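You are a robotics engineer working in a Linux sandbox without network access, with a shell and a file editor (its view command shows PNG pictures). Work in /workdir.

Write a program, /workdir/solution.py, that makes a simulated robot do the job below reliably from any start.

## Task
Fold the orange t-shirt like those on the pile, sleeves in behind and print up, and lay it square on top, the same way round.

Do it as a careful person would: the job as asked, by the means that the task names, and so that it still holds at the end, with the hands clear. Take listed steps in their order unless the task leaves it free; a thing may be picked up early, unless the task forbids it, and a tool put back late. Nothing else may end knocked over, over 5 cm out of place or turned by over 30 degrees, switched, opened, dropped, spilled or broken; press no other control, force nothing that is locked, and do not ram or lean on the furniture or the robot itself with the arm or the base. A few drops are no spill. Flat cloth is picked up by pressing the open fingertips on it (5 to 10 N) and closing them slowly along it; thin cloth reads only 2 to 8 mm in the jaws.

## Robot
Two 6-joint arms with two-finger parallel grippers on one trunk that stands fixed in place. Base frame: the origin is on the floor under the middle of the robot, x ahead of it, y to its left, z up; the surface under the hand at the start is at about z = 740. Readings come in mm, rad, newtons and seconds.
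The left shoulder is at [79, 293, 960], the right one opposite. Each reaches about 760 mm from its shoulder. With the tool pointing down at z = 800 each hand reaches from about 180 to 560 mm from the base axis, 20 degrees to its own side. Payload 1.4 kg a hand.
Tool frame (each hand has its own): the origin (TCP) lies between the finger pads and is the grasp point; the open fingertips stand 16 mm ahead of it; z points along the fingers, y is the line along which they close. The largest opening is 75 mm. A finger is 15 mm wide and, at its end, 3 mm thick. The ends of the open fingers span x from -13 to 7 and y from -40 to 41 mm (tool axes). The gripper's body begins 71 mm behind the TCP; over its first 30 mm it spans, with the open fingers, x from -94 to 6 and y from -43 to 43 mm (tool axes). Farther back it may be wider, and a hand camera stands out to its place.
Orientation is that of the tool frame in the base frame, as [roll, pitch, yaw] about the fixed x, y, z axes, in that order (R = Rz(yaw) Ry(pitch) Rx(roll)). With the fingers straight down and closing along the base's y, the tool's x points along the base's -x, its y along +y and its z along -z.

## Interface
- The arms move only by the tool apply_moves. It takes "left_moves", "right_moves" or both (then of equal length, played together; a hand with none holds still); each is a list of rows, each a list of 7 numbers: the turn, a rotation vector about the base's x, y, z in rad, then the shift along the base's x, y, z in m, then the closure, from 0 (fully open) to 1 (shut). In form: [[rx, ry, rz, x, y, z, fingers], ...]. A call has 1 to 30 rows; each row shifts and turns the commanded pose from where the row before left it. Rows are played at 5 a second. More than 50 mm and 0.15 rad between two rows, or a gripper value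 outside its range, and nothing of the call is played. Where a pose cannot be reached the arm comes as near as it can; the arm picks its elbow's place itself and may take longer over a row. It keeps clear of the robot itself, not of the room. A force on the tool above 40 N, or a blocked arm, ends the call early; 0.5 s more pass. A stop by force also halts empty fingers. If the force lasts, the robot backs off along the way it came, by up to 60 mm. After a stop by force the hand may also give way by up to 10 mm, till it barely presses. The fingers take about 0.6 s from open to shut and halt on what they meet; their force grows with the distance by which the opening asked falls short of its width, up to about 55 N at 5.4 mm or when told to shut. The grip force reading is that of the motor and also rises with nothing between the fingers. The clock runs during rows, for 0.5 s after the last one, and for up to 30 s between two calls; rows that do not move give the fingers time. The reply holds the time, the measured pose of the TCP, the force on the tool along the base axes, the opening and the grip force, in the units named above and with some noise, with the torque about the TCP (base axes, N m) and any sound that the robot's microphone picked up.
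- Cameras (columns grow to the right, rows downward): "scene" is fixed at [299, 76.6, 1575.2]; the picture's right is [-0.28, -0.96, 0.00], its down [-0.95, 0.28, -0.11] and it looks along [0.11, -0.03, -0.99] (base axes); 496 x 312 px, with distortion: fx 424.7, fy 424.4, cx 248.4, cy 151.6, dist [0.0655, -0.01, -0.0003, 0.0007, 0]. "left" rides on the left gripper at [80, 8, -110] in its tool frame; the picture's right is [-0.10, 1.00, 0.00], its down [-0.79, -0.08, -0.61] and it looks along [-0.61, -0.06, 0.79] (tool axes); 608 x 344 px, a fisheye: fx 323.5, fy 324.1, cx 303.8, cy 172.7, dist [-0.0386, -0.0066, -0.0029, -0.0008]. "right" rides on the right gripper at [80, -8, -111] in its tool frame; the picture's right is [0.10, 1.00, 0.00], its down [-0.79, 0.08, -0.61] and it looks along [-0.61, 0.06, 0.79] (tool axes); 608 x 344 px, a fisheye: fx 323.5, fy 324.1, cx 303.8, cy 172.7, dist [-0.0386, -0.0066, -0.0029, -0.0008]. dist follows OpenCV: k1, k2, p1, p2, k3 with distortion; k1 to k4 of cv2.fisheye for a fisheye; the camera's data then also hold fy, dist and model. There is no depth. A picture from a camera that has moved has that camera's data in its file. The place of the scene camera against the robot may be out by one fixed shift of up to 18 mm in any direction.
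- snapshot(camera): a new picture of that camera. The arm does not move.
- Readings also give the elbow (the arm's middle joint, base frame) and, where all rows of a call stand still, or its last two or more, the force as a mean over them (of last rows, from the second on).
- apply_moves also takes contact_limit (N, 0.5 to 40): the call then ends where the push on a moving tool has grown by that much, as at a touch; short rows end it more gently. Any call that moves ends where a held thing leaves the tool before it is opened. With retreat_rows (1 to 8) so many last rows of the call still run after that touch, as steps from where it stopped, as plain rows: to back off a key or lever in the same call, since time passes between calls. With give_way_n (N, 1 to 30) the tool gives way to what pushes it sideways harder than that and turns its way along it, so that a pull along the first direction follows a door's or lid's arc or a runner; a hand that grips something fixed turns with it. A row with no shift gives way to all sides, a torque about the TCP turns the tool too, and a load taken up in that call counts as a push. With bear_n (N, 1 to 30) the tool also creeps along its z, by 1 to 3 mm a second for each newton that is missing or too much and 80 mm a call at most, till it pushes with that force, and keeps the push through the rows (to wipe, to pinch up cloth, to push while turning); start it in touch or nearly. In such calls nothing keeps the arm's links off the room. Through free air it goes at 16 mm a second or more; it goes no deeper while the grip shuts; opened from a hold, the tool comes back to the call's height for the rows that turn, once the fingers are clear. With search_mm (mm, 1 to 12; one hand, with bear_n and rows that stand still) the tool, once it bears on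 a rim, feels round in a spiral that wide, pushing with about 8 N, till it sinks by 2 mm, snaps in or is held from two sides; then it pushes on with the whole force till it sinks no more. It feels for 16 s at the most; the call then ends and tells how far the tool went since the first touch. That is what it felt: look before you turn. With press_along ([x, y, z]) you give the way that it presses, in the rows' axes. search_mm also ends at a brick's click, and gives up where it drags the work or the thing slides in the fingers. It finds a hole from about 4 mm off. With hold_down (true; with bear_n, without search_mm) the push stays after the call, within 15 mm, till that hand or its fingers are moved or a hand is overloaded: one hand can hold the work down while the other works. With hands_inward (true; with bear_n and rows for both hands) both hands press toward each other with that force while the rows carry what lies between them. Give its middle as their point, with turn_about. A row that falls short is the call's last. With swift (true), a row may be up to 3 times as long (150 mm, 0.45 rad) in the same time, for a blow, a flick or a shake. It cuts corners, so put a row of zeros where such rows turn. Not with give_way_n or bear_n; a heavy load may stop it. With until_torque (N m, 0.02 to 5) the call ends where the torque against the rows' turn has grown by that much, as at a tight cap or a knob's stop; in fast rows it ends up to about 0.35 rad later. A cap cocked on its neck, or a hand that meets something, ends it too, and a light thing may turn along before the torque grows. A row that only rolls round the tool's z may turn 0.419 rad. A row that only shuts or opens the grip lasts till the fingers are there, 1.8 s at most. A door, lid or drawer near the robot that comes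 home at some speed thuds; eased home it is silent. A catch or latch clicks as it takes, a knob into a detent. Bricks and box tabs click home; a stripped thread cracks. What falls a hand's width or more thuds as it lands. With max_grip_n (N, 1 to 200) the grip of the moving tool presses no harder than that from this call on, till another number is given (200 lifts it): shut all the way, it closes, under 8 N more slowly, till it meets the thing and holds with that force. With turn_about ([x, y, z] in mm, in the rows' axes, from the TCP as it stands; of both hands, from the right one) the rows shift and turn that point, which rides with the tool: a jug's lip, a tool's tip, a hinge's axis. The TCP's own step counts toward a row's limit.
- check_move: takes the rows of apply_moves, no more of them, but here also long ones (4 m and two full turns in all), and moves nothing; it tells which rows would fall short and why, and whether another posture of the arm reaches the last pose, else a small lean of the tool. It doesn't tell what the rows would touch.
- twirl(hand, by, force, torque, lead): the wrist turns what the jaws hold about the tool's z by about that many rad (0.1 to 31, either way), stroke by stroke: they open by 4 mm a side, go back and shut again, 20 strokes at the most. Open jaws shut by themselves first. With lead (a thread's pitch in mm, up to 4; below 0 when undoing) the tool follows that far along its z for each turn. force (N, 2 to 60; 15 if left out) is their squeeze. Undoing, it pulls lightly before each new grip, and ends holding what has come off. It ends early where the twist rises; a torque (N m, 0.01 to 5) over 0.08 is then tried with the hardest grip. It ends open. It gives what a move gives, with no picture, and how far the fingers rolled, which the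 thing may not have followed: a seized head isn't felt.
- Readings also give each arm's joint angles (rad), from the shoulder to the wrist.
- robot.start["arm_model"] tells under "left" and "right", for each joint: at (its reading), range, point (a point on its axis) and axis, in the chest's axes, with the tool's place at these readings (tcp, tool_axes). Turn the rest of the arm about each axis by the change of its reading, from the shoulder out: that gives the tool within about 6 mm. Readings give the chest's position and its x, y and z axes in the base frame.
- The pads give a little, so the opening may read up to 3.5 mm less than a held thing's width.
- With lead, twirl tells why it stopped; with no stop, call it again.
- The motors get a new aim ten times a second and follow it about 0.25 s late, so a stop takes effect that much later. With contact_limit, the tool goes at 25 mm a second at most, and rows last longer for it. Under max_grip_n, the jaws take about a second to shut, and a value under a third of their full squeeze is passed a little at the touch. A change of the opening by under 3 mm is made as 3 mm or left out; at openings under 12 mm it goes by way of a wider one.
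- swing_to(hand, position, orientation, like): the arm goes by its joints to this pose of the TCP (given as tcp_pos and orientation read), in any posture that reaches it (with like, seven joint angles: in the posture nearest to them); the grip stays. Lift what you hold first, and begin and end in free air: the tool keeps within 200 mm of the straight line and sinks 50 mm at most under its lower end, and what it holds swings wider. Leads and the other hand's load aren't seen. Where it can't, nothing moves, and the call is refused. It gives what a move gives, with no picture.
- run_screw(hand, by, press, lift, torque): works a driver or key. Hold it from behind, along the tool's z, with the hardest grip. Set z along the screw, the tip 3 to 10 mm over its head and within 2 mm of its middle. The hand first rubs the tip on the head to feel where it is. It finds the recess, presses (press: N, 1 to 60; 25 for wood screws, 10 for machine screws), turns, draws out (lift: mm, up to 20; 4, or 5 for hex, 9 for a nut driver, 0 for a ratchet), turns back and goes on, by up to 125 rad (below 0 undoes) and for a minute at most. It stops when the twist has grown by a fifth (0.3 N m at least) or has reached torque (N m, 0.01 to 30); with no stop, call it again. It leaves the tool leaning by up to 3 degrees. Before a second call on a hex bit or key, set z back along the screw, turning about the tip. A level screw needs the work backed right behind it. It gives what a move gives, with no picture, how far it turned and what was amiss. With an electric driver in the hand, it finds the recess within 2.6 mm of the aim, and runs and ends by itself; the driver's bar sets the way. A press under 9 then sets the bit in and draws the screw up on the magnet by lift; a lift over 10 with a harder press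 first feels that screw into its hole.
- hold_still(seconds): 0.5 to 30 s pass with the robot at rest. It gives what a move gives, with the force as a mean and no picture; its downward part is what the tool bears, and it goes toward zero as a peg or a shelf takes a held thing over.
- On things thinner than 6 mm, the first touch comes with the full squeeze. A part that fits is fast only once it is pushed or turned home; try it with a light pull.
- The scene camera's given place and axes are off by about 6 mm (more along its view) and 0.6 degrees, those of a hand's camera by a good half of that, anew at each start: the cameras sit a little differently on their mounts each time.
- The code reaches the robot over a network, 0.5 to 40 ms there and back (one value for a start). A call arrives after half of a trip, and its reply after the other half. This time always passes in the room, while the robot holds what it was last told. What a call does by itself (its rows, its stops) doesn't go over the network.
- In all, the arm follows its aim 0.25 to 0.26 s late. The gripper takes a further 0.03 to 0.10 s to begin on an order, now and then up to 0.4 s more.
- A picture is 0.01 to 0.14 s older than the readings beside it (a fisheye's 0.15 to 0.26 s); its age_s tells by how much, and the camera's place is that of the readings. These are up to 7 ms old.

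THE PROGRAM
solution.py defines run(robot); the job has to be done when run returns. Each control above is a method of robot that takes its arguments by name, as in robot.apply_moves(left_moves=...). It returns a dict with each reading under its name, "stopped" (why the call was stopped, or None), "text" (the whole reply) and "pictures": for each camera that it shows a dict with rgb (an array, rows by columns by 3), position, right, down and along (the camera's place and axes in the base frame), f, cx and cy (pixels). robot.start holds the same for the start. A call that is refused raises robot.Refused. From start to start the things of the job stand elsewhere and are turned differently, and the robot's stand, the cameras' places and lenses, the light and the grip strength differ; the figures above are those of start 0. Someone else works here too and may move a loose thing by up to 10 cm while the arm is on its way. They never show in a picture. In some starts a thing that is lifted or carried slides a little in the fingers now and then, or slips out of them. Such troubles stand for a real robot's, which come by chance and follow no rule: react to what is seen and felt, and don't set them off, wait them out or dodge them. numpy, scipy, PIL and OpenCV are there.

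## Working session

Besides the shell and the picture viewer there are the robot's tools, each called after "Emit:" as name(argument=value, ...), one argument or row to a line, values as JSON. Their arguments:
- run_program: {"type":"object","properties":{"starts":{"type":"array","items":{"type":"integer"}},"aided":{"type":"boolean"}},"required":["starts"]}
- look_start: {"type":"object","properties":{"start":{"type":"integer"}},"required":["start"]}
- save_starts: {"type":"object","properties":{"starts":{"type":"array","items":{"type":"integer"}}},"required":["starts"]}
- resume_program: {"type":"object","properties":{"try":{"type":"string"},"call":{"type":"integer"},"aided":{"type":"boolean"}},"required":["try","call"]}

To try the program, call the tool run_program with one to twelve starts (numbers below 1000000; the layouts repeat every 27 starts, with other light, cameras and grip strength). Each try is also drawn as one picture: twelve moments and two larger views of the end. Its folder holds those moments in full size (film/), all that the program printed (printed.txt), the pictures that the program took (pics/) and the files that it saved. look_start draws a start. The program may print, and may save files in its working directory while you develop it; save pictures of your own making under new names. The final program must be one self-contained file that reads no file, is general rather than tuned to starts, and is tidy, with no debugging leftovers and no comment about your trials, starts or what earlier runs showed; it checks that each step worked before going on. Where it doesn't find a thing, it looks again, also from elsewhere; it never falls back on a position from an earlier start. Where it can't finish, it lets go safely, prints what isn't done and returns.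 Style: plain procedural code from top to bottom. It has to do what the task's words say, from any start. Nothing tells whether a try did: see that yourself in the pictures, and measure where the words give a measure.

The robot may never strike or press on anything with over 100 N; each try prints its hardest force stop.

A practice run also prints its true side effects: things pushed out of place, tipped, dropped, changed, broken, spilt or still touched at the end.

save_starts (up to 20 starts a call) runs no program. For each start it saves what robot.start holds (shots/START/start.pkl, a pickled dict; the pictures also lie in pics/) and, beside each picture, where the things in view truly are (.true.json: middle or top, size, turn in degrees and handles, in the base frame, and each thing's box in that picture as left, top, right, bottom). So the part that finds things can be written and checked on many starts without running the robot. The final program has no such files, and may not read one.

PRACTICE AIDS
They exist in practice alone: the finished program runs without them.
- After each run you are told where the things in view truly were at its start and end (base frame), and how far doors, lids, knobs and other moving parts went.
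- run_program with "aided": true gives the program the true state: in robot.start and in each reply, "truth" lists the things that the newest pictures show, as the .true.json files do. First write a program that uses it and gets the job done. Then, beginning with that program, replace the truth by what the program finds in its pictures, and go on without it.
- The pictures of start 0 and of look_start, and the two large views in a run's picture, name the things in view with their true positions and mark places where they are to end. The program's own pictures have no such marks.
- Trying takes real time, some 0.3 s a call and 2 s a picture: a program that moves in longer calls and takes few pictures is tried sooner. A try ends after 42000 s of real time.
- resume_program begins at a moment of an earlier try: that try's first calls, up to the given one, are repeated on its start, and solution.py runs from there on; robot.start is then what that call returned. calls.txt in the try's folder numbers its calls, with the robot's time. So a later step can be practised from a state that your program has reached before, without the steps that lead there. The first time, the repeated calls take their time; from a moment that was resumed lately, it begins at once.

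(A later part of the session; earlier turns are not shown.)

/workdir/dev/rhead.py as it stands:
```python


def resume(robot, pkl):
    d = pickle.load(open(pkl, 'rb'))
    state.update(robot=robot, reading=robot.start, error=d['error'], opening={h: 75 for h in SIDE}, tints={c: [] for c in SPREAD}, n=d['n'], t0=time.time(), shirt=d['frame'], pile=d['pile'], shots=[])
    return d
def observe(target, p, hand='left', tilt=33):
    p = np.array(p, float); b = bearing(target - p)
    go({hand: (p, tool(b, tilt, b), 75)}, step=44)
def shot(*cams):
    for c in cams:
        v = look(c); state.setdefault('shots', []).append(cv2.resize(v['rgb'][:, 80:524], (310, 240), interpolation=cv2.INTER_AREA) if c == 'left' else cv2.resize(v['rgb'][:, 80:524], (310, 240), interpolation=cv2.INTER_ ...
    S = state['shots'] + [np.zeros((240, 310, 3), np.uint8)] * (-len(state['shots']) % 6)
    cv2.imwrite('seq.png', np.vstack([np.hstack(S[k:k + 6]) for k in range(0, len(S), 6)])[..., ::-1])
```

View /workdir/runs/048_start526/film.png

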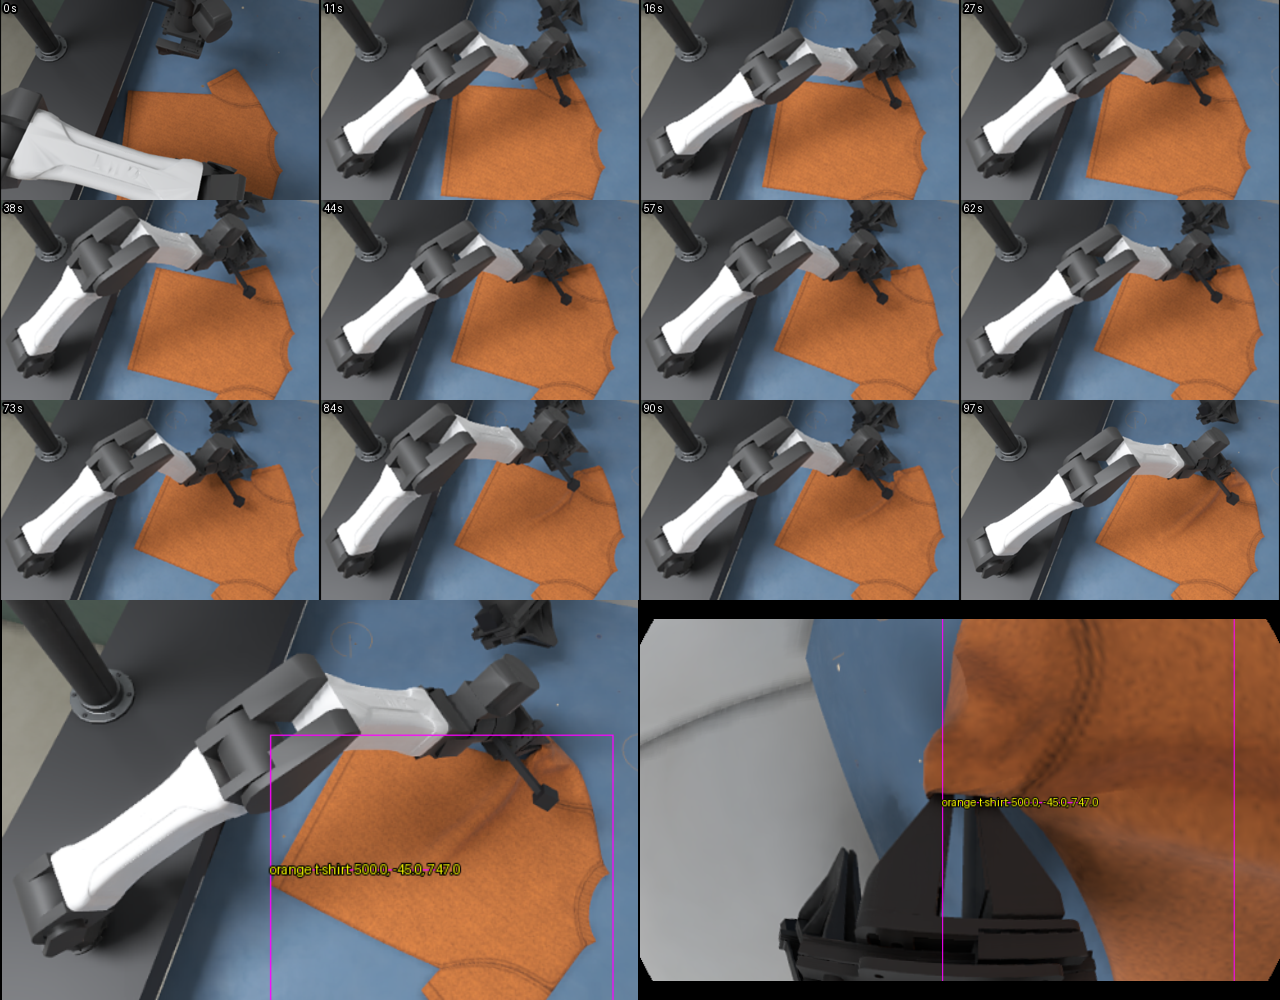

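```bash
cd /workdir/dev; ls; wc -l core.py grasp.py main.py devtail.py devhead.py rhead.py; cat mk.sh mkr.sh; cat core.py
```

```text
aft.py
big.py
bt.py
cal1.py
cal2.py
cal3.py
cal4.py
cal5.py
cal6.py
cam.py
cl.py
cl2.py
clz.py
core.py
crop.py
crp.py
ctraj.py
devhead.py
devtail.py
dry.py
dry8.py
dry9.py
dryr.py
e1.py
e10.py
e11.py
e12.py
e13.py
e14.py
e15.py
e16.py
e17.py
e18.py
e19.py
e2.py
e20.py
e3.py
e4.py
e5.py
e6.py
e7.py
e8.py
e9.py
ends.py
ext.py
fake.py
fit1.py
fitL.py
fitbody.py
fitbody2.py
gap.py
gr.py
grasp.py
grasp_old.py
half.py
hem.py
hem2.py
hem3.py
hem4.py
hemgrip.py
ik.py
kin.py
lay.py
layq.py
lg.sh
lib0.py
lib1.py
main.py
main_norun.py
mk.sh
mkr.sh
mont.py
obs.py
offl.py
old11
old13
old14
old20
old25
old26
old27
old35
old36
old37
old38
old39
old40
old41
old44
pile.py
piles.py
pm.py
rep.sh
res.sh
rhead.py
seq.py
sheet.py
shz.py
sight.py
sq.py
stack.py
steps.py
strips.py
sv.py
t_dark.py
t_fac.py
t_fl.py
t_lean.py
t_len.py
t_low.py
t_low2.py
t_pile.py
t_sc.py
t_sight.py
t_sp.py
t_survey.py
t_trial.py
t_trial2.py
t_wb.py
t_x.py
tab.py
tedge.py
tips.py
tr.py
vis.py
zoom.py
  490 core.py
  239 grasp.py
  353 main.py
   18 devtail.py
   28 devhead.py
   14 rhead.py
 1142 total
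cd /workdir/dev; cat devhead.py "$@" > ../solution.py; python3 -m py_compile ../solution.py
cd /workdir/dev; sed '/^def run(robot)/,$d' main.py > main_norun.py; sh mk.sh core.py grasp.py main_norun.py devtail.py rhead.py "$@"
import cv2
import numpy as np
from scipy import ndimage
from scipy.interpolate import BPoly
from scipy.optimize import least_squares
from scipy.spatial.transform import Rotation

SIDE = {'left': 1, 'right': -1}
HAND = {1: 'left', -1: 'right'}
UP = np.array([0., 0., 1.])
TIP = np.array([-3., 0., 16.])      # middle of the fingertips in the tool frame
TABLE = 740.
PILE_TOP = TABLE + 42
LENGTH, WIDTH = 229., 189.          # of a folded shirt
FLOWER = 83.                        # from a folded shirt's fold edge to the middle of its flower
SIDE_FOLD = 99.                     # from the shirt's middle to the line about which a side is turned in
HEM_FOLD = 365.                     # how far along the shirt its hem is carried
TOLERANCE = 25.
TABLE_TINT = np.array([-.24, 0, .16])   # logarithm of the table's red, green and blue over its green

# Heights of the foot and of the top of the cloth's edge.
FLAT, STRIP, PACKET, PILE = TABLE + np.array([(3, 3), (5, 12), (7, 23), (8, 32)])

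# Outlines of an open and of a folded shirt, as (along toward the collar, across from the middle).
HALF_SHIRT = np.array([(0, 167), (257, 167), (247, 205), (341, 257), (397, 167), (439, 72), (453, 55), (439, 22)], float)
HALF_FOLDED = np.array([(3, 45), (14, 82), (50, 88), (207, 91), (224, 48), (214, 14)], float)
SHIRT, FOLDED = (np.vstack([half * [1, -1], half[::-1]]) for half in (HALF_SHIRT, HALF_FOLDED))

# Expected size of the errors: camera shift and turn, then for an arm its six joint offsets and its shift.
SPREAD = {'scene': np.array([12, 12, 15, .6, .6, .6]),
          'left': np.array([2, 2, 2, .5, .4, .4, .6, .5, .8, 3, 2, 3, 20, 6, 6])}
SPREAD['right'] = SPREAD['left']

state = {}


class Trouble(Exception):
    """A step cannot be finished."""


# ---------------------------------------------------------------- geometry

def turn(axis, degrees):
    return cv2.Rodrigues(np.radians(degrees) * np.asarray(axis, float))[0]


def heading(degrees):
    return np.array([np.cos(np.radians(degrees)), np.sin(np.radians(degrees)), 0.])


def bearing(vector):
    return np.degrees(np.arctan2(vector[1], vector[0]))


def lean(axes, tilt, toward):
    """Tilt a tool so that its fingers point toward the given bearing."""
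    return turn(heading(toward - 90), tilt) @ axes


def tool(yaw=0., tilt=0., toward=0.):
    """Tool axes with the fingers down and the camera on the side opposite to yaw."""
    return lean(turn(UP, yaw) @ np.diag([-1., 1., -1.]), tilt, toward)


def place(frame, along, across, z=TABLE):
    """The point with these coordinates in a frame (x, y, yaw) on the table."""
    return np.array([frame[0], frame[1], z]) + along * heading(frame[2]) + across * heading(frame[2] + 90)


def within(frame, points):
    """The (along, across) coordinates of points in a frame."""
    return (np.asarray(points)[..., :2] - frame[:2]) @ turn(UP, frame[2])[:2, :2]


def box(length, width):
    return np.array([(0, -.5), (1, -.5), (1, .5), (0, .5)]) * [length, width]


def wrapped(degrees):
    return (degrees + 180) % 360 - 180


# ---------------------------------------------------------------- the arms

def arm_base(hand):
    return np.array([60., 300. * SIDE[hand], 960.])


def joints(hand, tip, axes):
    """A point on each joint's axis, and the axes, for a tool pose as the motors read it."""
    wrist = tip - axes @ (TIP + [44, 0, 166.3])
    base = arm_base(hand)
    out = heading(bearing(wrist - base))
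    across = np.cross(UP, out)
    link = axes[:, 2] - across * (axes[:, 2] @ across)
    link /= np.linalg.norm(link)
    shoulder, forearm_end = base + 20 * out, wrist - 74 * link
    span = np.linalg.norm(forearm_end - shoulder)
    line = (forearm_end - shoulder) / span
    part = (264 ** 2 - 252.2 ** 2 + span ** 2) / (2 * span)
    elbow = shoulder + part * line + np.sqrt(max(264 ** 2 - part ** 2, 0)) * np.cross(line, across)
    return (np.array([base, shoulder, elbow, forearm_end, wrist, wrist]),
            np.array([UP, across, across, across, np.cross(link, across), axes[:, 2]]))


def arm_error(posture, error):
    """The turn and shift that take what the motors read to where it truly is."""
    rotation, shift = np.eye(3), error[12:15]
    for point, axis, offset in zip(*posture, error[6:12]):
        step = turn(axis, offset)
        rotation, shift = rotation @ step, shift + rotation @ (point - step @ point)
    return rotation, shift


def read_pose(hand):
    axes = Rotation.from_euler('xyz', state['reading'][hand + '_orientation']).as_matrix()
    return np.array(state['reading'][hand + '_tcp_pos']) + axes @ TIP, axes


def pose(hand):
    """Where the fingertips truly are."""
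    tip, axes = read_pose(hand)
    rotation, shift = arm_error(joints(hand, tip, axes), state['error'][hand])
    return rotation @ tip + shift, rotation @ axes


def as_read(hand, tip, axes):
    """What the motors must read for the fingertips to be truly at this pose."""
    read = tip, axes
    for _ in range(2):
        rotation, shift = arm_error(joints(hand, *read), state['error'][hand])
        read = rotation.T @ (tip - shift), rotation.T @ axes
    return read


def in_reach(hand, tip, axes):
    points, directions = joints(hand, *as_read(hand, tip, axes))
    forearm, link = np.diff(points[2:5], axis=0)
    wrist_bend = np.degrees(np.arctan2(np.cross(link, forearm) @ directions[1], forearm @ link))
    return np.linalg.norm(points[3] - points[1]) < 494 and -98 < wrist_bend < 70


def wrist_roll(hand, tip, axes):
    return bearing(-joints(hand, *as_read(hand, tip, axes))[1][4] @ axes)


def within_roll(hand, tip, axes, limit=111):
    """The tool's axes, rolled back as far as the range of the wrist's last joint demands."""
    for _ in range(3):
        roll = wrist_roll(hand, tip, axes)
        axes = axes @ turn(UP, roll - np.clip(roll, -limit, limit))
    return axes


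def turn_between(hand, start, end):
    """The rotation vector from one pose to another, the way round that the wrist's last joint can follow."""
    spin = Rotation.from_matrix(end[1] @ start[1].T).as_rotvec()
    if abs(wrist_roll(hand, (start[0] + end[0]) / 2, cv2.Rodrigues(spin / 2)[0] @ start[1])) > 135:
        return spin * (1 - 2 * np.pi / np.linalg.norm(spin))
    return spin


def reaching(hand, tip, axes, toward=None):
    """The pose with the tool leaned just far enough to be in reach: first toward a bearing, then along the arm."""
    outward = bearing(tip - arm_base(hand))
    for tilt in range(80):
        first = 0 if toward is None else min(tilt, 32)
        leaned = within_roll(hand, tip, lean(lean(axes, first, toward or 0), tilt - first, outward))
        if in_reach(hand, tip, leaned):
            return tip, leaned
    return tip, lean(axes, 60, outward)


def free_yaw(hand, tip, yaw, limit=103):
    """The nearest yaw that the wrist's last joint allows at a place."""
    arm = bearing(tip - arm_base(hand))
    return arm + np.clip(yaw - arm, -limit, limit)


def move(ways, step=40., rows=1, **options):
    """Take each hand through its list of (tip, axes, opening); None keeps a value."""
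    at = {hand: (*pose(hand), state['opening'][hand]) for hand in ways}
    paths = {hand: [(*read_pose(hand), None)] for hand in ways}
    for goals in zip(*ways.values()):
        ends = {hand: tuple(old if new is None else new for old, new in zip(at[hand], goal))
                for hand, goal in zip(ways, goals)}
        turns = {hand: turn_between(hand, at[hand], ends[hand]) for hand in ways}
        count = int(np.ceil(max([rows] + [np.linalg.norm(ends[hand][0] - at[hand][0]) / step for hand in ways]
                                + [np.linalg.norm(t) / .125 for t in turns.values()])))
        for hand, (tip, axes, opening) in at.items():
            for k in np.arange(1, count + 1) / count:
                read = as_read(hand, tip + k * (ends[hand][0] - tip), cv2.Rodrigues(k * turns[hand])[0] @ axes)
                paths[hand].append((*read, opening + k * (ends[hand][2] - opening)))
        at = ends
    moves = {hand: [np.r_[Rotation.from_matrix(b[1] @ a[1].T).as_rotvec(),
                          (b[0] - b[1] @ TIP - a[0] + a[1] @ TIP) / 1000, np.clip(1 - b[2] / 75, 0, 1)].tolist()
                    for a, b in zip(path, path[1:])] for hand, path in paths.items()}
    for first in range(0, max(map(len, moves.values())), 30):
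        part = {hand: rows_of[first:first + 30] for hand, rows_of in moves.items()}
        state['reading'] = state['robot'].apply_moves(**{hand + '_moves': r for hand, r in part.items()}, **options)
        trace(at, part)  #DEV
        for hand, rows_of in part.items():
            state['opening'][hand] = 75 * (1 - rows_of[-1][6])
        if state['reading']['stopped'] and 'bear_n' not in options:
            raise Trouble(f"a move was stopped ({state['reading']['stopped']})")


def go(goals, **options):
    move({hand: [goal] for hand, goal in goals.items()}, **options)


def rest():
    state['reading'] = state['robot'].hold_still(seconds=.5)
    state['n'] += 1  #DEV


def park(hands=tuple(SIDE)):
    """Lift the hands and take them to their own sides, out of the scene camera's view."""
    ways = {}
    for hand in hands:
        tip, axes = pose(hand)
        above = np.array([max(tip[0], 280), tip[1], max(tip[2], 870)])
        ways[hand] = [(*reaching(hand, above, axes), None),
                      (np.array([280., 440. * SIDE[hand], 930.]), tool(20 * SIDE[hand]), 75)]
    move(ways, step=44)


def let_go():
    """Open the fingers where they are and take the hands away."""
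    for _ in range(3):
        try:
            go({hand: (None, None, max(state['opening'][hand], 30)) for hand in SIDE}, rows=3)
            return park()
        except Trouble as trouble:
            print('While letting go:', trouble)


# ---------------------------------------------------------------- seeing

def balanced(camera, rgb):
    """The picture without its camera's colour cast, judged by the table, which is the bluest thing in view."""
    pixels = cv2.blur(rgb, (5, 5))[::4, ::4].reshape(-1, 3) + 4.
    brightness = pixels.sum(1)
    tints = np.log(pixels / pixels[:, 1:2])[brightness >= min(150, np.median(brightness))]
    blueness = tints[:, 2] - tints[:, 0]
    state['tints'][camera].append(np.median(tints[blueness >= np.percentile(blueness, 85)], 0))
    return np.clip(rgb * np.exp(TABLE_TINT - np.median(state['tints'][camera], 0)), 0, 255).astype(np.uint8)


def colours(rgb):
    """The smoothed picture and its masks of orange cloth and of blue table."""
    image = cv2.GaussianBlur(rgb.astype(np.float32), (0, 0), .7) + 4
    red, green, blue = image.transpose(2, 0, 1)
    return image, (red > 1.3 * green) & (red > 1.6 * blue) & (red > 45), (blue > 1.2 * red) & (blue > 30)


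def cloth_edges(rgb):
    """Pixels where cloth meets table, to a fraction of a pixel, and the directions out of the cloth."""
    image, cloth, table = colours(rgb)
    cloth = cv2.morphologyEx(cloth.astype(np.uint8), cv2.MORPH_OPEN, np.ones((3, 3), np.uint8))
    contours = cv2.findContours(cloth, cv2.RETR_EXTERNAL, cv2.CHAIN_APPROX_NONE)[0]
    pixels = np.vstack([c[::3, 0] for c in contours if len(c) > 40] + [np.zeros((0, 2), int)])
    slope = np.gradient(cv2.GaussianBlur(cloth.astype(np.float32), (0, 0), 2))
    outward = -np.stack(slope[::-1], -1)[pixels[:, 1], pixels[:, 0]]
    outward /= np.linalg.norm(outward, axis=1, keepdims=True) + 1e-9
    steps = np.arange(-4, 9.1, .5)
    probes = (pixels[:, None] + steps[:, None] * outward[:, None]).transpose(2, 0, 1)[::-1]
    on_cloth, on_table, redness = (ndimage.map_coordinates(layer.astype(np.float32), probes, order=1)
                                   for layer in (cloth, table, image[..., 0] - image[..., 2]))
    beside, past_shadow = on_table[:, 16:19].min(1) > .5, on_table[:, -3:].min(1) > .5
    clean = (on_cloth[:, :3].min(1) > .5) & (on_cloth[:, 16:19].max(1) < .5) & (beside | past_shadow)
    redness = redness[:, :19]
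    inside, outside = redness[:, :3].mean(1, keepdims=True), redness[:, -3:].mean(1, keepdims=True)
    depth = np.clip((redness - outside) / np.maximum(inside - outside, 1), 0, 1).sum(1, keepdims=True)
    return (pixels + (steps[0] - .25 + depth / 2) * outward)[clean], outward[clean]


def rays(picture, pixels):
    """The directions of pixels in the camera's own axes."""
    if not len(pixels):
        return np.zeros((0, 3))
    matrix = np.array([[picture['f'], 0, picture['cx']], [0, picture['fy'], picture['cy']], [0, 0, 1.]])
    undistort = cv2.fisheye.undistortPoints if picture['model'] == 'fisheye' else cv2.undistortPoints
    flat = undistort(np.asarray(pixels, float).reshape(-1, 1, 2), matrix, np.array(picture['dist'], float))
    return np.c_[flat[:, 0], np.ones(len(flat))]


def look(camera):
    """Take a picture and note its cloth edges and the arm's posture."""
    reply = state['robot'].snapshot(camera=camera)
    state['n'] += 1; state['truth'] = reply.get('truth')  #DEV
    view = dict(reply['pictures'][camera], camera=camera)
    view['rgb'] = balanced(camera, view['rgb'])
    view['axes'] = np.array([view['right'], view['down'], view['along']]).T
    pixels, outward = cloth_edges(view['rgb'])
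    view['edge'], view['next'] = rays(view, pixels), rays(view, pixels + outward[:, ::-1] * [-1, 1])
    if camera in SIDE:
        view['posture'] = joints(camera, *read_pose(camera))
    return view


def camera_pose(view, errors=None):
    error = (errors or state['error'])[view['camera']]
    position, axes = view['position'] + view['axes'] @ error[:3], view['axes'] @ turn(error[3:6], 1)
    if view['camera'] in SIDE:
        rotation, shift = arm_error(view['posture'], error)
        position, axes = rotation @ position + shift, rotation @ axes
    return position, axes


def on_level(camera, directions, z):
    """Where a camera's rays meet the level plane at height z."""
    position, axes = camera
    directions = directions @ axes.T
    return position[:2] + directions[:, :2] * (z - position[2]) / np.minimum(directions[:, 2:], -.05)


def edge_heights(view, levels):
    """The height of each edge point: an edge that faces the camera shows its foot, any other its top."""
    camera = camera_pose(view)
    points, beside = (on_level(camera, view[name], levels[0]) for name in ('edge', 'next'))
    tangent, sight = beside - points, points - camera[0][:2]
    return np.where(tangent[:, :1] * sight[:, 1:] > tangent[:, 1:] * sight[:, :1], levels[1], levels[0])


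def edge_points(view, frame, levels):
    """A view's cloth edges and their outward normals in a frame, and how far each point can be trusted."""
    camera, z = camera_pose(view), edge_heights(view, levels)
    points, beside = (within(frame, on_level(camera, view[name], z)) for name in ('edge', 'next'))
    normals = (beside - points)[:, ::-1] * [-1, 1] / (np.linalg.norm(beside - points, axis=1, keepdims=True) + 1e-9)
    distance = np.hypot(np.linalg.norm(points - within(frame, camera[0]), axis=1), camera[0][2] - z[:, 0])
    trust = np.full(len(points), .7) if view['camera'] == 'scene' else (distance < 520) * 250 / np.maximum(distance, 200)
    return points, normals, trust


def seen_edges(views, frame, levels):
    """The trusted edge points of several views in a frame, and their normals."""
    points, normals, trust = map(np.concatenate, zip(*(edge_points(view, frame, levels) for view in views)))
    return points[trust > 0], normals[trust > 0]


def edge_offset(views, point, outward, levels, window=30, gate=35):
    """How far beyond a point, along the bearing outward, the cloth's edge is seen; None where there is none."""
    points, normals = seen_edges(views, np.r_[point[:2], outward], levels)
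    near = (abs(points[:, 0]) < 35) & (abs(points[:, 1]) < window) & (normals[:, 0] > .75)
    if near.sum() < 4:
        return None
    points, normals = points[near], normals[near]
    offset = np.median(points[:, 0] + points[:, 1] * np.median(normals[:, 1] / normals[:, 0]))
    return offset if abs(offset) < gate else None


def top_view(view, corner, shape, cell, z):
    """The picture redrawn as seen from straight above: rows along x, columns along y, black where unseen."""
    position, axes = camera_pose(view)
    grid = np.stack([*(np.indices(shape) * cell + np.reshape(corner, (2, 1, 1))), np.full(shape, z)], -1)
    local = ((grid - position) @ axes).reshape(-1, 1, 3)
    ahead = local[..., 2] > .45 * np.linalg.norm(local, axis=2)
    matrix = np.array([[view['f'], 0, view['cx']], [0, view['fy'], view['cy']], [0, 0, 1.]])
    project = cv2.fisheye.projectPoints if view['model'] == 'fisheye' else cv2.projectPoints
    pixels = project(local, np.zeros(3), np.zeros(3), matrix, np.array(view['dist'], float))[0]
    pixels = np.where(ahead[..., None], pixels, -9).reshape(*shape, 2).astype(np.float32)
    return cv2.remap(view['rgb'], pixels, None, cv2.INTER_LINEAR)


def match_outline(views, outline, guess, levels, reach=140, spin=40):
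    """The frame near a guess in which an outline covers most cloth and least table."""
    middle, cell = (outline.min(0) + outline.max(0)) / 2, 5.
    radius = int(np.linalg.norm(outline - middle, axis=1).max() / cell) + 7
    size = radius + int(reach / cell)
    corner = place(guess, *middle)[:2] - size * cell
    votes = np.zeros((2 * size + 1,) * 2, np.float32)
    for view in views:
        _, cloth, table = colours(top_view(view, corner, votes.shape, cell, np.mean(levels)))
        votes += cloth.astype(np.float32) - table
    best_score, best = 0, None
    for yaw in guess[2] + np.arange(-spin, spin + 1, 4):
        polygon = np.round((outline - middle) @ turn(UP, -yaw)[:2, :2] / cell + radius).astype(np.int32)
        mask = cv2.fillPoly(np.zeros((2 * radius + 1,) * 2, np.uint8), [polygon[:, ::-1]], 1)
        rim = cv2.dilate(mask, np.ones((11, 11), np.uint8)) - mask
        scores = cv2.matchTemplate(np.sign(votes), mask.astype(np.float32) - rim, cv2.TM_CCORR)
        _, score, _, (column, row) = cv2.minMaxLoc(scores)
        if score > max(best_score, .3 * mask.sum()):
            best_score, best = score, np.r_[corner + (np.array([row, column]) + radius) * cell, yaw]
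    if best is None:
        raise Trouble('the shirt was not found')
    return np.r_[place(best, *-middle)[:2], best[2]]


def nearest_sides(points, normals, outline):
    """For each edge point the nearest side of an outline that faces its way: distance, a point on it, its normal."""
    sides = np.roll(outline, -1, 0) - outline
    facing = np.c_[sides[:, 1], -sides[:, 0]] / np.linalg.norm(sides, axis=1, keepdims=True)
    offsets = points[:, None] - outline
    share = np.clip((offsets * sides).sum(2) / (sides * sides).sum(1), 0, 1)
    gaps = np.linalg.norm(offsets - share[..., None] * sides, axis=2) + 1000 * (normals @ facing.T < .8)
    nearest = gaps.argmin(1)
    return gaps.min(1), outline[nearest], facing[nearest]


def fit_outline(views, outline, frame, levels, calibrate=(), gates=(25, 12, 8)):
    """Refine an outline's frame, and the errors of the named cameras, on the edges seen.

    Also gives the share of the edge points near the outline that lie on it."""
    cuts = np.cumsum([3] + [len(SPREAD[name]) for name in calibrate])
    for gate in np.repeat(gates, 2):
        pairs, all_gaps = [], []
        for view in views:
            points, normals, trust = edge_points(view, frame, levels)
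            gaps, anchors, facing = nearest_sides(points, normals, outline)
            weight = trust * (gaps < gate) / np.hypot(1, 4 * gaps / gate)
            pairs.append((view, edge_heights(view, levels), anchors, facing, weight))
            all_gaps.append(gaps[trust > 0])

        def misfit(x):
            errors = dict(state['error'], **dict(zip(calibrate, np.split(x, cuts)[1:])))
            terms = [5 * errors[name] / SPREAD[name] for name in calibrate] + [.02 * (x[:3] - frame)]
            for view, z, anchors, facing, weight in pairs:
                points = within(x[:3], on_level(camera_pose(view, errors), view['edge'], z))
                terms.append(weight * ((points - anchors) * facing).sum(1))
            return np.concatenate(terms)

        x = least_squares(misfit, np.concatenate([frame] + [state['error'][name] for name in calibrate]), max_nfev=4).x
        frame = x[:3]
        state['error'].update(zip(calibrate, np.split(x, cuts)[1:]))
    gaps = np.concatenate(all_gaps)
    return frame, (gaps < 6).sum() / max((gaps < 40).sum(), 40)


def measure(views, frame, length, width, levels):
    """The frame, length and width of the folded cloth, from a rough guess of them."""
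    for gates in ((50, 35), (25,)):
        frame = fit_outline(views, box(length, width), frame, levels, gates=gates)[0]
        middles = (length, 0), (length / 2, width / 2), (0, 0), (length / 2, -width / 2)
        far, left, near, right = (edge_offset(views, place(frame, *middle), frame[2] + 90 * k, levels, 70) or 0
                                  for k, middle in enumerate(middles))
        frame = np.r_[place(frame, -near, (left - right) / 2)[:2], frame[2]]
        length, width = length + far + near, width + left + right
    log('MEASURE', frame, round(length), round(width))  #DEV
    return frame, length, width


def find_print(view, near, reach=150, yaw=None):
    """The frame of the folded shirt that lies print up near a point, or None. Its lettering tells an unknown yaw."""
    corner, cell = near[:2] - 400, 2.5
    image, cloth, table = colours(top_view(view, corner, (320, 320), cell, near[2]))
    if not cloth.any():
        return None
    light = ~cloth & ~table & (image[..., 1] > 1.25 * np.median(image[cloth][:, 1]))
    holes, count = ndimage.label(ndimage.binary_fill_holes(cloth) & ~cloth)
    flowers = [corner + cell * np.argwhere(holes == k).mean(0) for k in range(1, count + 1)
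               if 2500 < light[holes == k].sum() * cell ** 2 < 9000]
    distances = [np.linalg.norm(flower - near[:2]) for flower in flowers]
    if min(distances, default=np.inf) > reach:
        return None
    flower = flowers[np.argmin(distances)]
    if yaw is None:
        letters = corner + cell * np.argwhere(light & ndimage.binary_dilation(cloth, iterations=3)) - flower
        letters = letters[abs(np.linalg.norm(letters, axis=1) - 82) < 24]
        yaw = bearing(-letters.mean(0)) if len(letters) > 30 else 0.
    return np.r_[flower - FLOWER * heading(yaw)[:2], yaw]


def look_at(hand, target, yaw, distance=400.):
    """Look down at a point with a hand's camera, from as near the given yaw as the arm allows."""
    toward = bearing(target - arm_base(hand))
    for swerve, tilt in ((swerve, tilt) for swerve in range(0, 130, 12) for tilt in range(0, 55, 3)):
        axes = lean(tool(free_yaw(hand, target, yaw + SIDE[hand] * swerve)), tilt, toward)
        tip = target + axes @ (np.array([-83, 0, 126.]) - distance * np.array([-.51, 0, .86]))
        if in_reach(hand, tip, axes) and tip[0] > 240:
            break
    go({hand: (tip, axes, 75)}, step=44)
    rest()
    return look(hand)


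def look_over(frame, along):
    """Views of a place on the shirt, by the nearer hand's camera and, with the hand away, by the scene camera."""
    target = place(frame, along, 0)
    hand = 'left' if target[1] > -40 else 'right'
    view = look_at(hand, target, frame[2] - 90 * SIDE[hand])
    park([hand])
    return [view, look('scene')]


def check_unmoved(before):
    """Make sure that the cloth lies where an earlier picture of the scene camera shows it."""
    (_, cloth, table), (_, cloth_now, table_now) = colours(before['rgb']), colours(look('scene')['rgb'])
    if min(ndimage.binary_erosion(change).sum() for change in (cloth & table_now, table & cloth_now)) > 40:
        raise Trouble('the cloth has been moved')
```

```bash
cd /workdir/dev; cat grasp.py
```

```text
# ---------------------------------------------------------------- handling cloth

def pressing(force):
    return dict(bear_n=force, press_along=[0, 0, -1])


def touch_down(hands, force):
    """Lower the fingertips till they bear on what lies under them."""
    for _ in range(3):
        heights = {hand: pose(hand)[0][2] for hand in hands}
        go(dict.fromkeys(hands, (None, None, None)), rows=5, **pressing(force))
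        if all(heights[hand] - pose(hand)[0][2] < 3 for hand in hands):
            return


def holds(hand):
    return state['opening'][hand] < 1 and state['reading'][hand + '_opening'] > .8


def sighted(hand, point, edges, levels):
    """A point moved onto the cloth's edges, given by their outward bearings, as the hand's camera now sees them."""
    view = look(hand)
    for gate in 35, 15:
        for edge in edges:
            log('   offset', hand, edge_offset([view], point, edge, levels, gate=gate))  #DEV
            point = point + heading(edge) * (edge_offset([view], point, edge, levels, gate=gate) or 0)
    return point


def scoop(grasps, levels, inset, scene, opening=45.):
    """Take cloth by an edge or a corner, given as hand: (point, the edges' outward bearings, tool axes).

    The inner finger pins the cloth while the outer one slides in from the bare table and stands the edge up.
    Gives the points on the edge as they were last seen, and where the fingertips closed."""
    points = {hand: point for hand, (point, _, _) in grasps.items()}
    hands, outward, tools = list(grasps), {}, {}
    for hand, (point, edges, axes) in grasps.items():
        outward[hand] = heading(bearing(axes[:, 1])) * np.sign(axes[:, 1] @ heading(np.mean(edges)))
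        along_edge = np.cross(UP, outward[hand])
        along_edge *= np.sign(along_edge @ (point - arm_base(hand)))
        for tip in (point - outward[hand] * inset, point + outward[hand] * (opening / 2 - inset) + UP * 20):
            axes = reaching(hand, tip, axes, bearing(along_edge))[1]
        tools[hand] = axes

    def above(height):
        return {hand: (points[hand] + outward[hand] * (opening / 2 - inset) + UP * height, tools[hand], opening)
                for hand in hands}

    thickness = (levels[1] - levels[0]) / 2
    go({hand: (*reaching(hand, tip, axes), opening) for hand, (tip, axes, _) in above(85 + thickness).items()}, step=44)
    for repeat in range(3):
        go(above(50 + thickness))
        go(above(34 + thickness))
        if not repeat:
            check_unmoved(scene)
        points.update({hand: sighted(hand, points[hand], grasps[hand][1], levels) for hand in hands})
        go(above(12))
        touch_down(hands, 6)
        go({hand: (pose(hand)[0] - outward[hand] * (opening / 2 - 1), None, 0) for hand in hands}, rows=5, **pressing(6))
        for hand in hands: log('   held', hand, round((points[hand] - pose(hand)[0]) @ outward[hand]), state['reading'][hand + '_opening'])  #DEV
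        hands = [hand for hand in hands if not holds(hand)]
        if not hands:
            tips = {hand: pose(hand)[0] for hand in grasps}
            go({hand: (tip + UP * 26, None, 0) for hand, tip in tips.items()})
            return points, tips
        go({hand: (pose(hand)[0] + UP * 40, None, 20) for hand in hands})
        inset += 4
    raise Trouble('the cloth could not be picked up')


def creep(goals):
    """Push fingertips along the table to their goals, in steps too short for friction to jam them."""
    starts, ordered = {hand: pose(hand)[0] for hand in goals}, dict.fromkeys(goals, 0)
    for _ in range(11):
        steps = {}
        for hand, goal in goals.items():
            tip, forward = pose(hand)[0], heading(bearing(goal - starts[hand]))
            gone, ahead = (tip - starts[hand]) @ forward, (goal - tip) * [1, 1, 0]
            lag = 0 if state['reading']['stopped'] else ordered[hand] - gone
            if lag > 11 or ahead @ forward > 5:
                step = (4 - lag) * forward if lag > 11 else ahead * min(1, 14 / np.linalg.norm(ahead))
                ordered[hand] = gone + lag + step @ forward
                steps[hand] = tip + step, None, None
            log('   creep', hand, round(gone), round(lag), state['reading'][hand + '_ft_force'])  #DEV
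        if not steps:
            return
        go(steps, step=5, rows=3, **pressing(2))


def lying(hand, corner, away):
    """Tool axes, one finger under the other, that point low into the packet at a corner and reach all the way in."""
    toward, tips = away - TOE * SIDE[hand], [corner + 15 * UP + depth * heading(away) for depth in (0, DEPTH + CLOSE)]
    inward = toward - 90 * SIDE[hand]
    options = [within_roll(hand, tips[0], lean(tool(inward, CANT, inward), LEAN + more, toward)) for more in range(12)]
    return next((axes for axes in options if all(in_reach(hand, tip, axes) for tip in tips)), options[0])


def clasp(grasps, away, scene, opening):
    """Take all layers of the packet at both near corners, given as hand: (corner, its edges' bearings, tool axes).

    The tools lie low, and their lower fingers slide in along the table like spatulas.
    Gives the corners as they were last seen, and where the fingertips closed."""
    corners = {hand: corner for hand, (corner, _, _) in grasps.items()}
    lower = {hand: -opening / 2 * axes[:, 1] * np.sign(axes[2, 1]) for hand, (_, _, axes) in grasps.items()}
    closing = {hand: lower[hand] * [1, 1, SINK] + CLOSE * heading(away) for hand in grasps}

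    def lower_finger_at(hand, depth, inset, height):
        return corners[hand] + depth * heading(away) - inset * heading(grasps[hand][1][1]) + UP * height - lower[hand]

    def above(height):
        return {hand: (lower_finger_at(hand, -18, ASIDE, height), axes, opening) for hand, (_, _, axes) in grasps.items()}

    for height in 100, 64, 48:
        go(above(height), step=44)
    check_unmoved(scene)
    corners.update({hand: sighted(hand, corner, edges, PACKET) for hand, (corner, edges, _) in grasps.items()})
    go(above(16), step=12)
    thin = list(SIDE)
    for depth in DEPTH, DEPTH + 22:
        if depth > DEPTH:       # the upper finger fell short of the hem: draw it out from under it and go in deeper
            go({hand: (None, None, 14) for hand in thin}, rows=2)
            go({hand: (lower_finger_at(hand, 12, INSIDE, 10) + .7 * lower[hand], None, 14) for hand in thin}, step=12)
            go({hand: (lower_finger_at(hand, 6, INSIDE, 12), None, opening) for hand in thin}, rows=4)
        touch_down(thin, TOUCH)
        shot(*SIDE)  #DEV
        creep({hand: lower_finger_at(hand, depth, INSIDE, 0) for hand in thin})
        shot(*SIDE)  #DEV
        go({hand: (pose(hand)[0] + closing[hand], None, 0) for hand in thin}, rows=7, **pressing(2))
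        if any(state['reading'][hand + '_opening'] > 14 for hand in thin):
            go({hand: (None, None, 0) for hand in thin}, rows=4)
        shot(*SIDE)  #DEV
        for hand in SIDE: log('   held', hand, within(np.r_[corners[hand][:2], away], pose(hand)[0]).round(), state['reading'][hand + '_opening'])  #DEV
        thin = [hand for hand in thin if state['reading'][hand + '_opening'] < ALL_LAYERS]
        if not thin:
            break
    if not all(map(holds, SIDE)):
        raise Trouble('the cloth could not be picked up')
    return corners, {hand: pose(hand)[0] for hand in SIDE}


def arc(start, end, top, count=12):
    """Points from start to end that climb to the height top and come down gently, so that cloth lies out flat."""
    shares = np.linspace(0, 1, count + 1)[1:]
    span = np.linalg.norm((end - start)[:2])
    points = start + shares[:, None] * (end - start)
    points[:, 2] = np.minimum(top, np.minimum(start[2] + span * shares, end[2] + .6 * span * (1 - shares)))
    return points


def carry(ways, toward=None, opening=0, rows=1):
    """Take each hand through its list of (tip, axes), leaned as its reach demands; shut fingers must keep their hold."""
    move({hand: [(*reaching(hand, tip, axes, toward), opening) for tip, axes in way] for hand, way in ways.items()},
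         step=44, rows=rows)
    if not opening and not all(map(holds, ways)):
        raise Trouble('the cloth slipped out of the fingers')


def lay_down(ways, onward, sweep, toward=None):
    """Carry cloth to the end of its way and open the fingers as they slide on, which strokes the held edge flat."""
    for part in (slice(-2), slice(-2, None)):
        carry({hand: way[part] for hand, way in ways.items()}, toward)
    if len(ways) > 1: shot(*ways); log(truth()); log('TOP',truth('folded orange t-shirt'))  #DEV
    for steps in ([14 * onward, sweep * onward], [(sweep - 5) * onward + 75 * UP]):
        carry({hand: [(way[-1][0] + step, way[-1][1]) for step in steps] for hand, way in ways.items()}, toward, 28, 2)


def put_back(starts, onward):
    """After a slip, lay what the hands still hold back to where they took it, given as hand: (tip, axes)."""
    ways = {hand: [(point, axes) for point in arc(pose(hand)[0], tip, tip[2] + 90)]
            for hand, (tip, axes) in starts.items() if holds(hand)}
    if ways:
        lay_down(ways, onward, 20)


def slide(hand, start, end, spin):
    """Press the open fingertips on something flat at one point and slide it to another, turning it on the way."""
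    first, last = (point - arm_base(hand) for point in (start, end))
    farther = np.linalg.norm(last) - np.linalg.norm(first)
    roll = (bearing(last) - bearing(first) - spin) * np.clip(.5 + farther / 200, .1, .9)    # least where the arm is long
    yaw = bearing(first) + np.clip(roll, -103, 103)

    def bearing_down(point, share):
        facing = yaw + share * spin
        return reaching(hand, point, tool(facing), facing if heading(facing) @ (point - arm_base(hand)) > 0 else None)

    for height in 70, 6:
        go({hand: (*bearing_down(start + UP * height, 0), 75)}, step=44)
    go({hand: (None, None, None)}, rows=6, **pressing(4))
    shift, lag = (end - start) * [1, 1, 0], np.zeros(3)
    start = pose(hand)[0]
    for shares in np.array_split(np.linspace(0, 1, 10)[1:], [4, 8]):
        level = start * [1, 1, 0] + UP * pose(hand)[0][2]
        way = [(*bearing_down(level + share * shift, share), None) for share in shares]
        move({hand: way}, step=15, **pressing(4))
        lag += (way[-1][0] - pose(hand)[0]) * [1, 1, 0]
    go({hand: (pose(hand)[0] - lag + UP * 12, None, None)}, rows=2)
    tip, axes = pose(hand)
    move({hand: [(*reaching(hand, tip + UP * 50, axes), None),
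                 (*reaching(hand, tip + UP * 110 - 50 * heading(bearing(last)), axes), None)]})


def shove(hand, frames, side):
    """Push the pile by one of its sides through a list of frames, with both open fingertips low on its bottom shirt.

    Goes as far as the wrist can follow, and gives the frame reached."""
    travel = np.linalg.norm(np.diff(frames[:, :2], axis=0), axis=1).sum()
    bend = np.radians(frames[-1, 2] - frames[0, 2]) / max(travel, 150)
    along = LENGTH / 2 - 5 - side * np.clip(9000 * bend, -25, 25)
    ways = []
    for face, tilt in (180, 6), (0, 40):
        way = []
        for frame in frames:
            toward = frame[2] - 90 * side
            tip, axes = place(frame, along, side * (WIDTH / 2 + 7), TABLE + 10), tool(toward + face, tilt, toward)
            if not np.allclose(within_roll(hand, tip, axes), axes):
                break
            way.append(reaching(hand, tip, axes))
        ways.append(way)
    way = max(ways, key=len)
    if len(way) < 2:
        raise Trouble('the side of the pile is out of reach')
    first, last = (side * heading(frame[2] + 90) for frame in (frames[0], frames[len(way) - 1]))
    for height in 120, 30, 5:
        go({hand: (*reaching(hand, way[0][0] + 32 * first + UP * height, way[0][1]), 75)}, step=44)
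    touch_down([hand], 3)
    goal = level = pose(hand)[0][2] + 5
    for part in [[0], *np.array_split(np.arange(1, len(way)), 1 + len(way) // 4), [-1]]:
        move({hand: [(np.r_[way[k][0][:2], level], way[k][1], 75) for k in part]}, step=15)
        tip = pose(hand)[0]
        if (tip - way[part[-1]][0]) @ first > 12:       # held back by the table: go higher
            level = goal = max(goal, tip[2] + 5)
        else:                                           # rise by half only, lest the fingers ride up the pile
            level = min(goal, (goal + tip[2]) / 2)
    shot('left', hand)  #DEV
    for height in 6, 120:
        go({hand: (*reaching(hand, way[-1][0] + 28 * last + UP * height, way[-1][1]), 75)})
    return frames[len(way) - 1]
```

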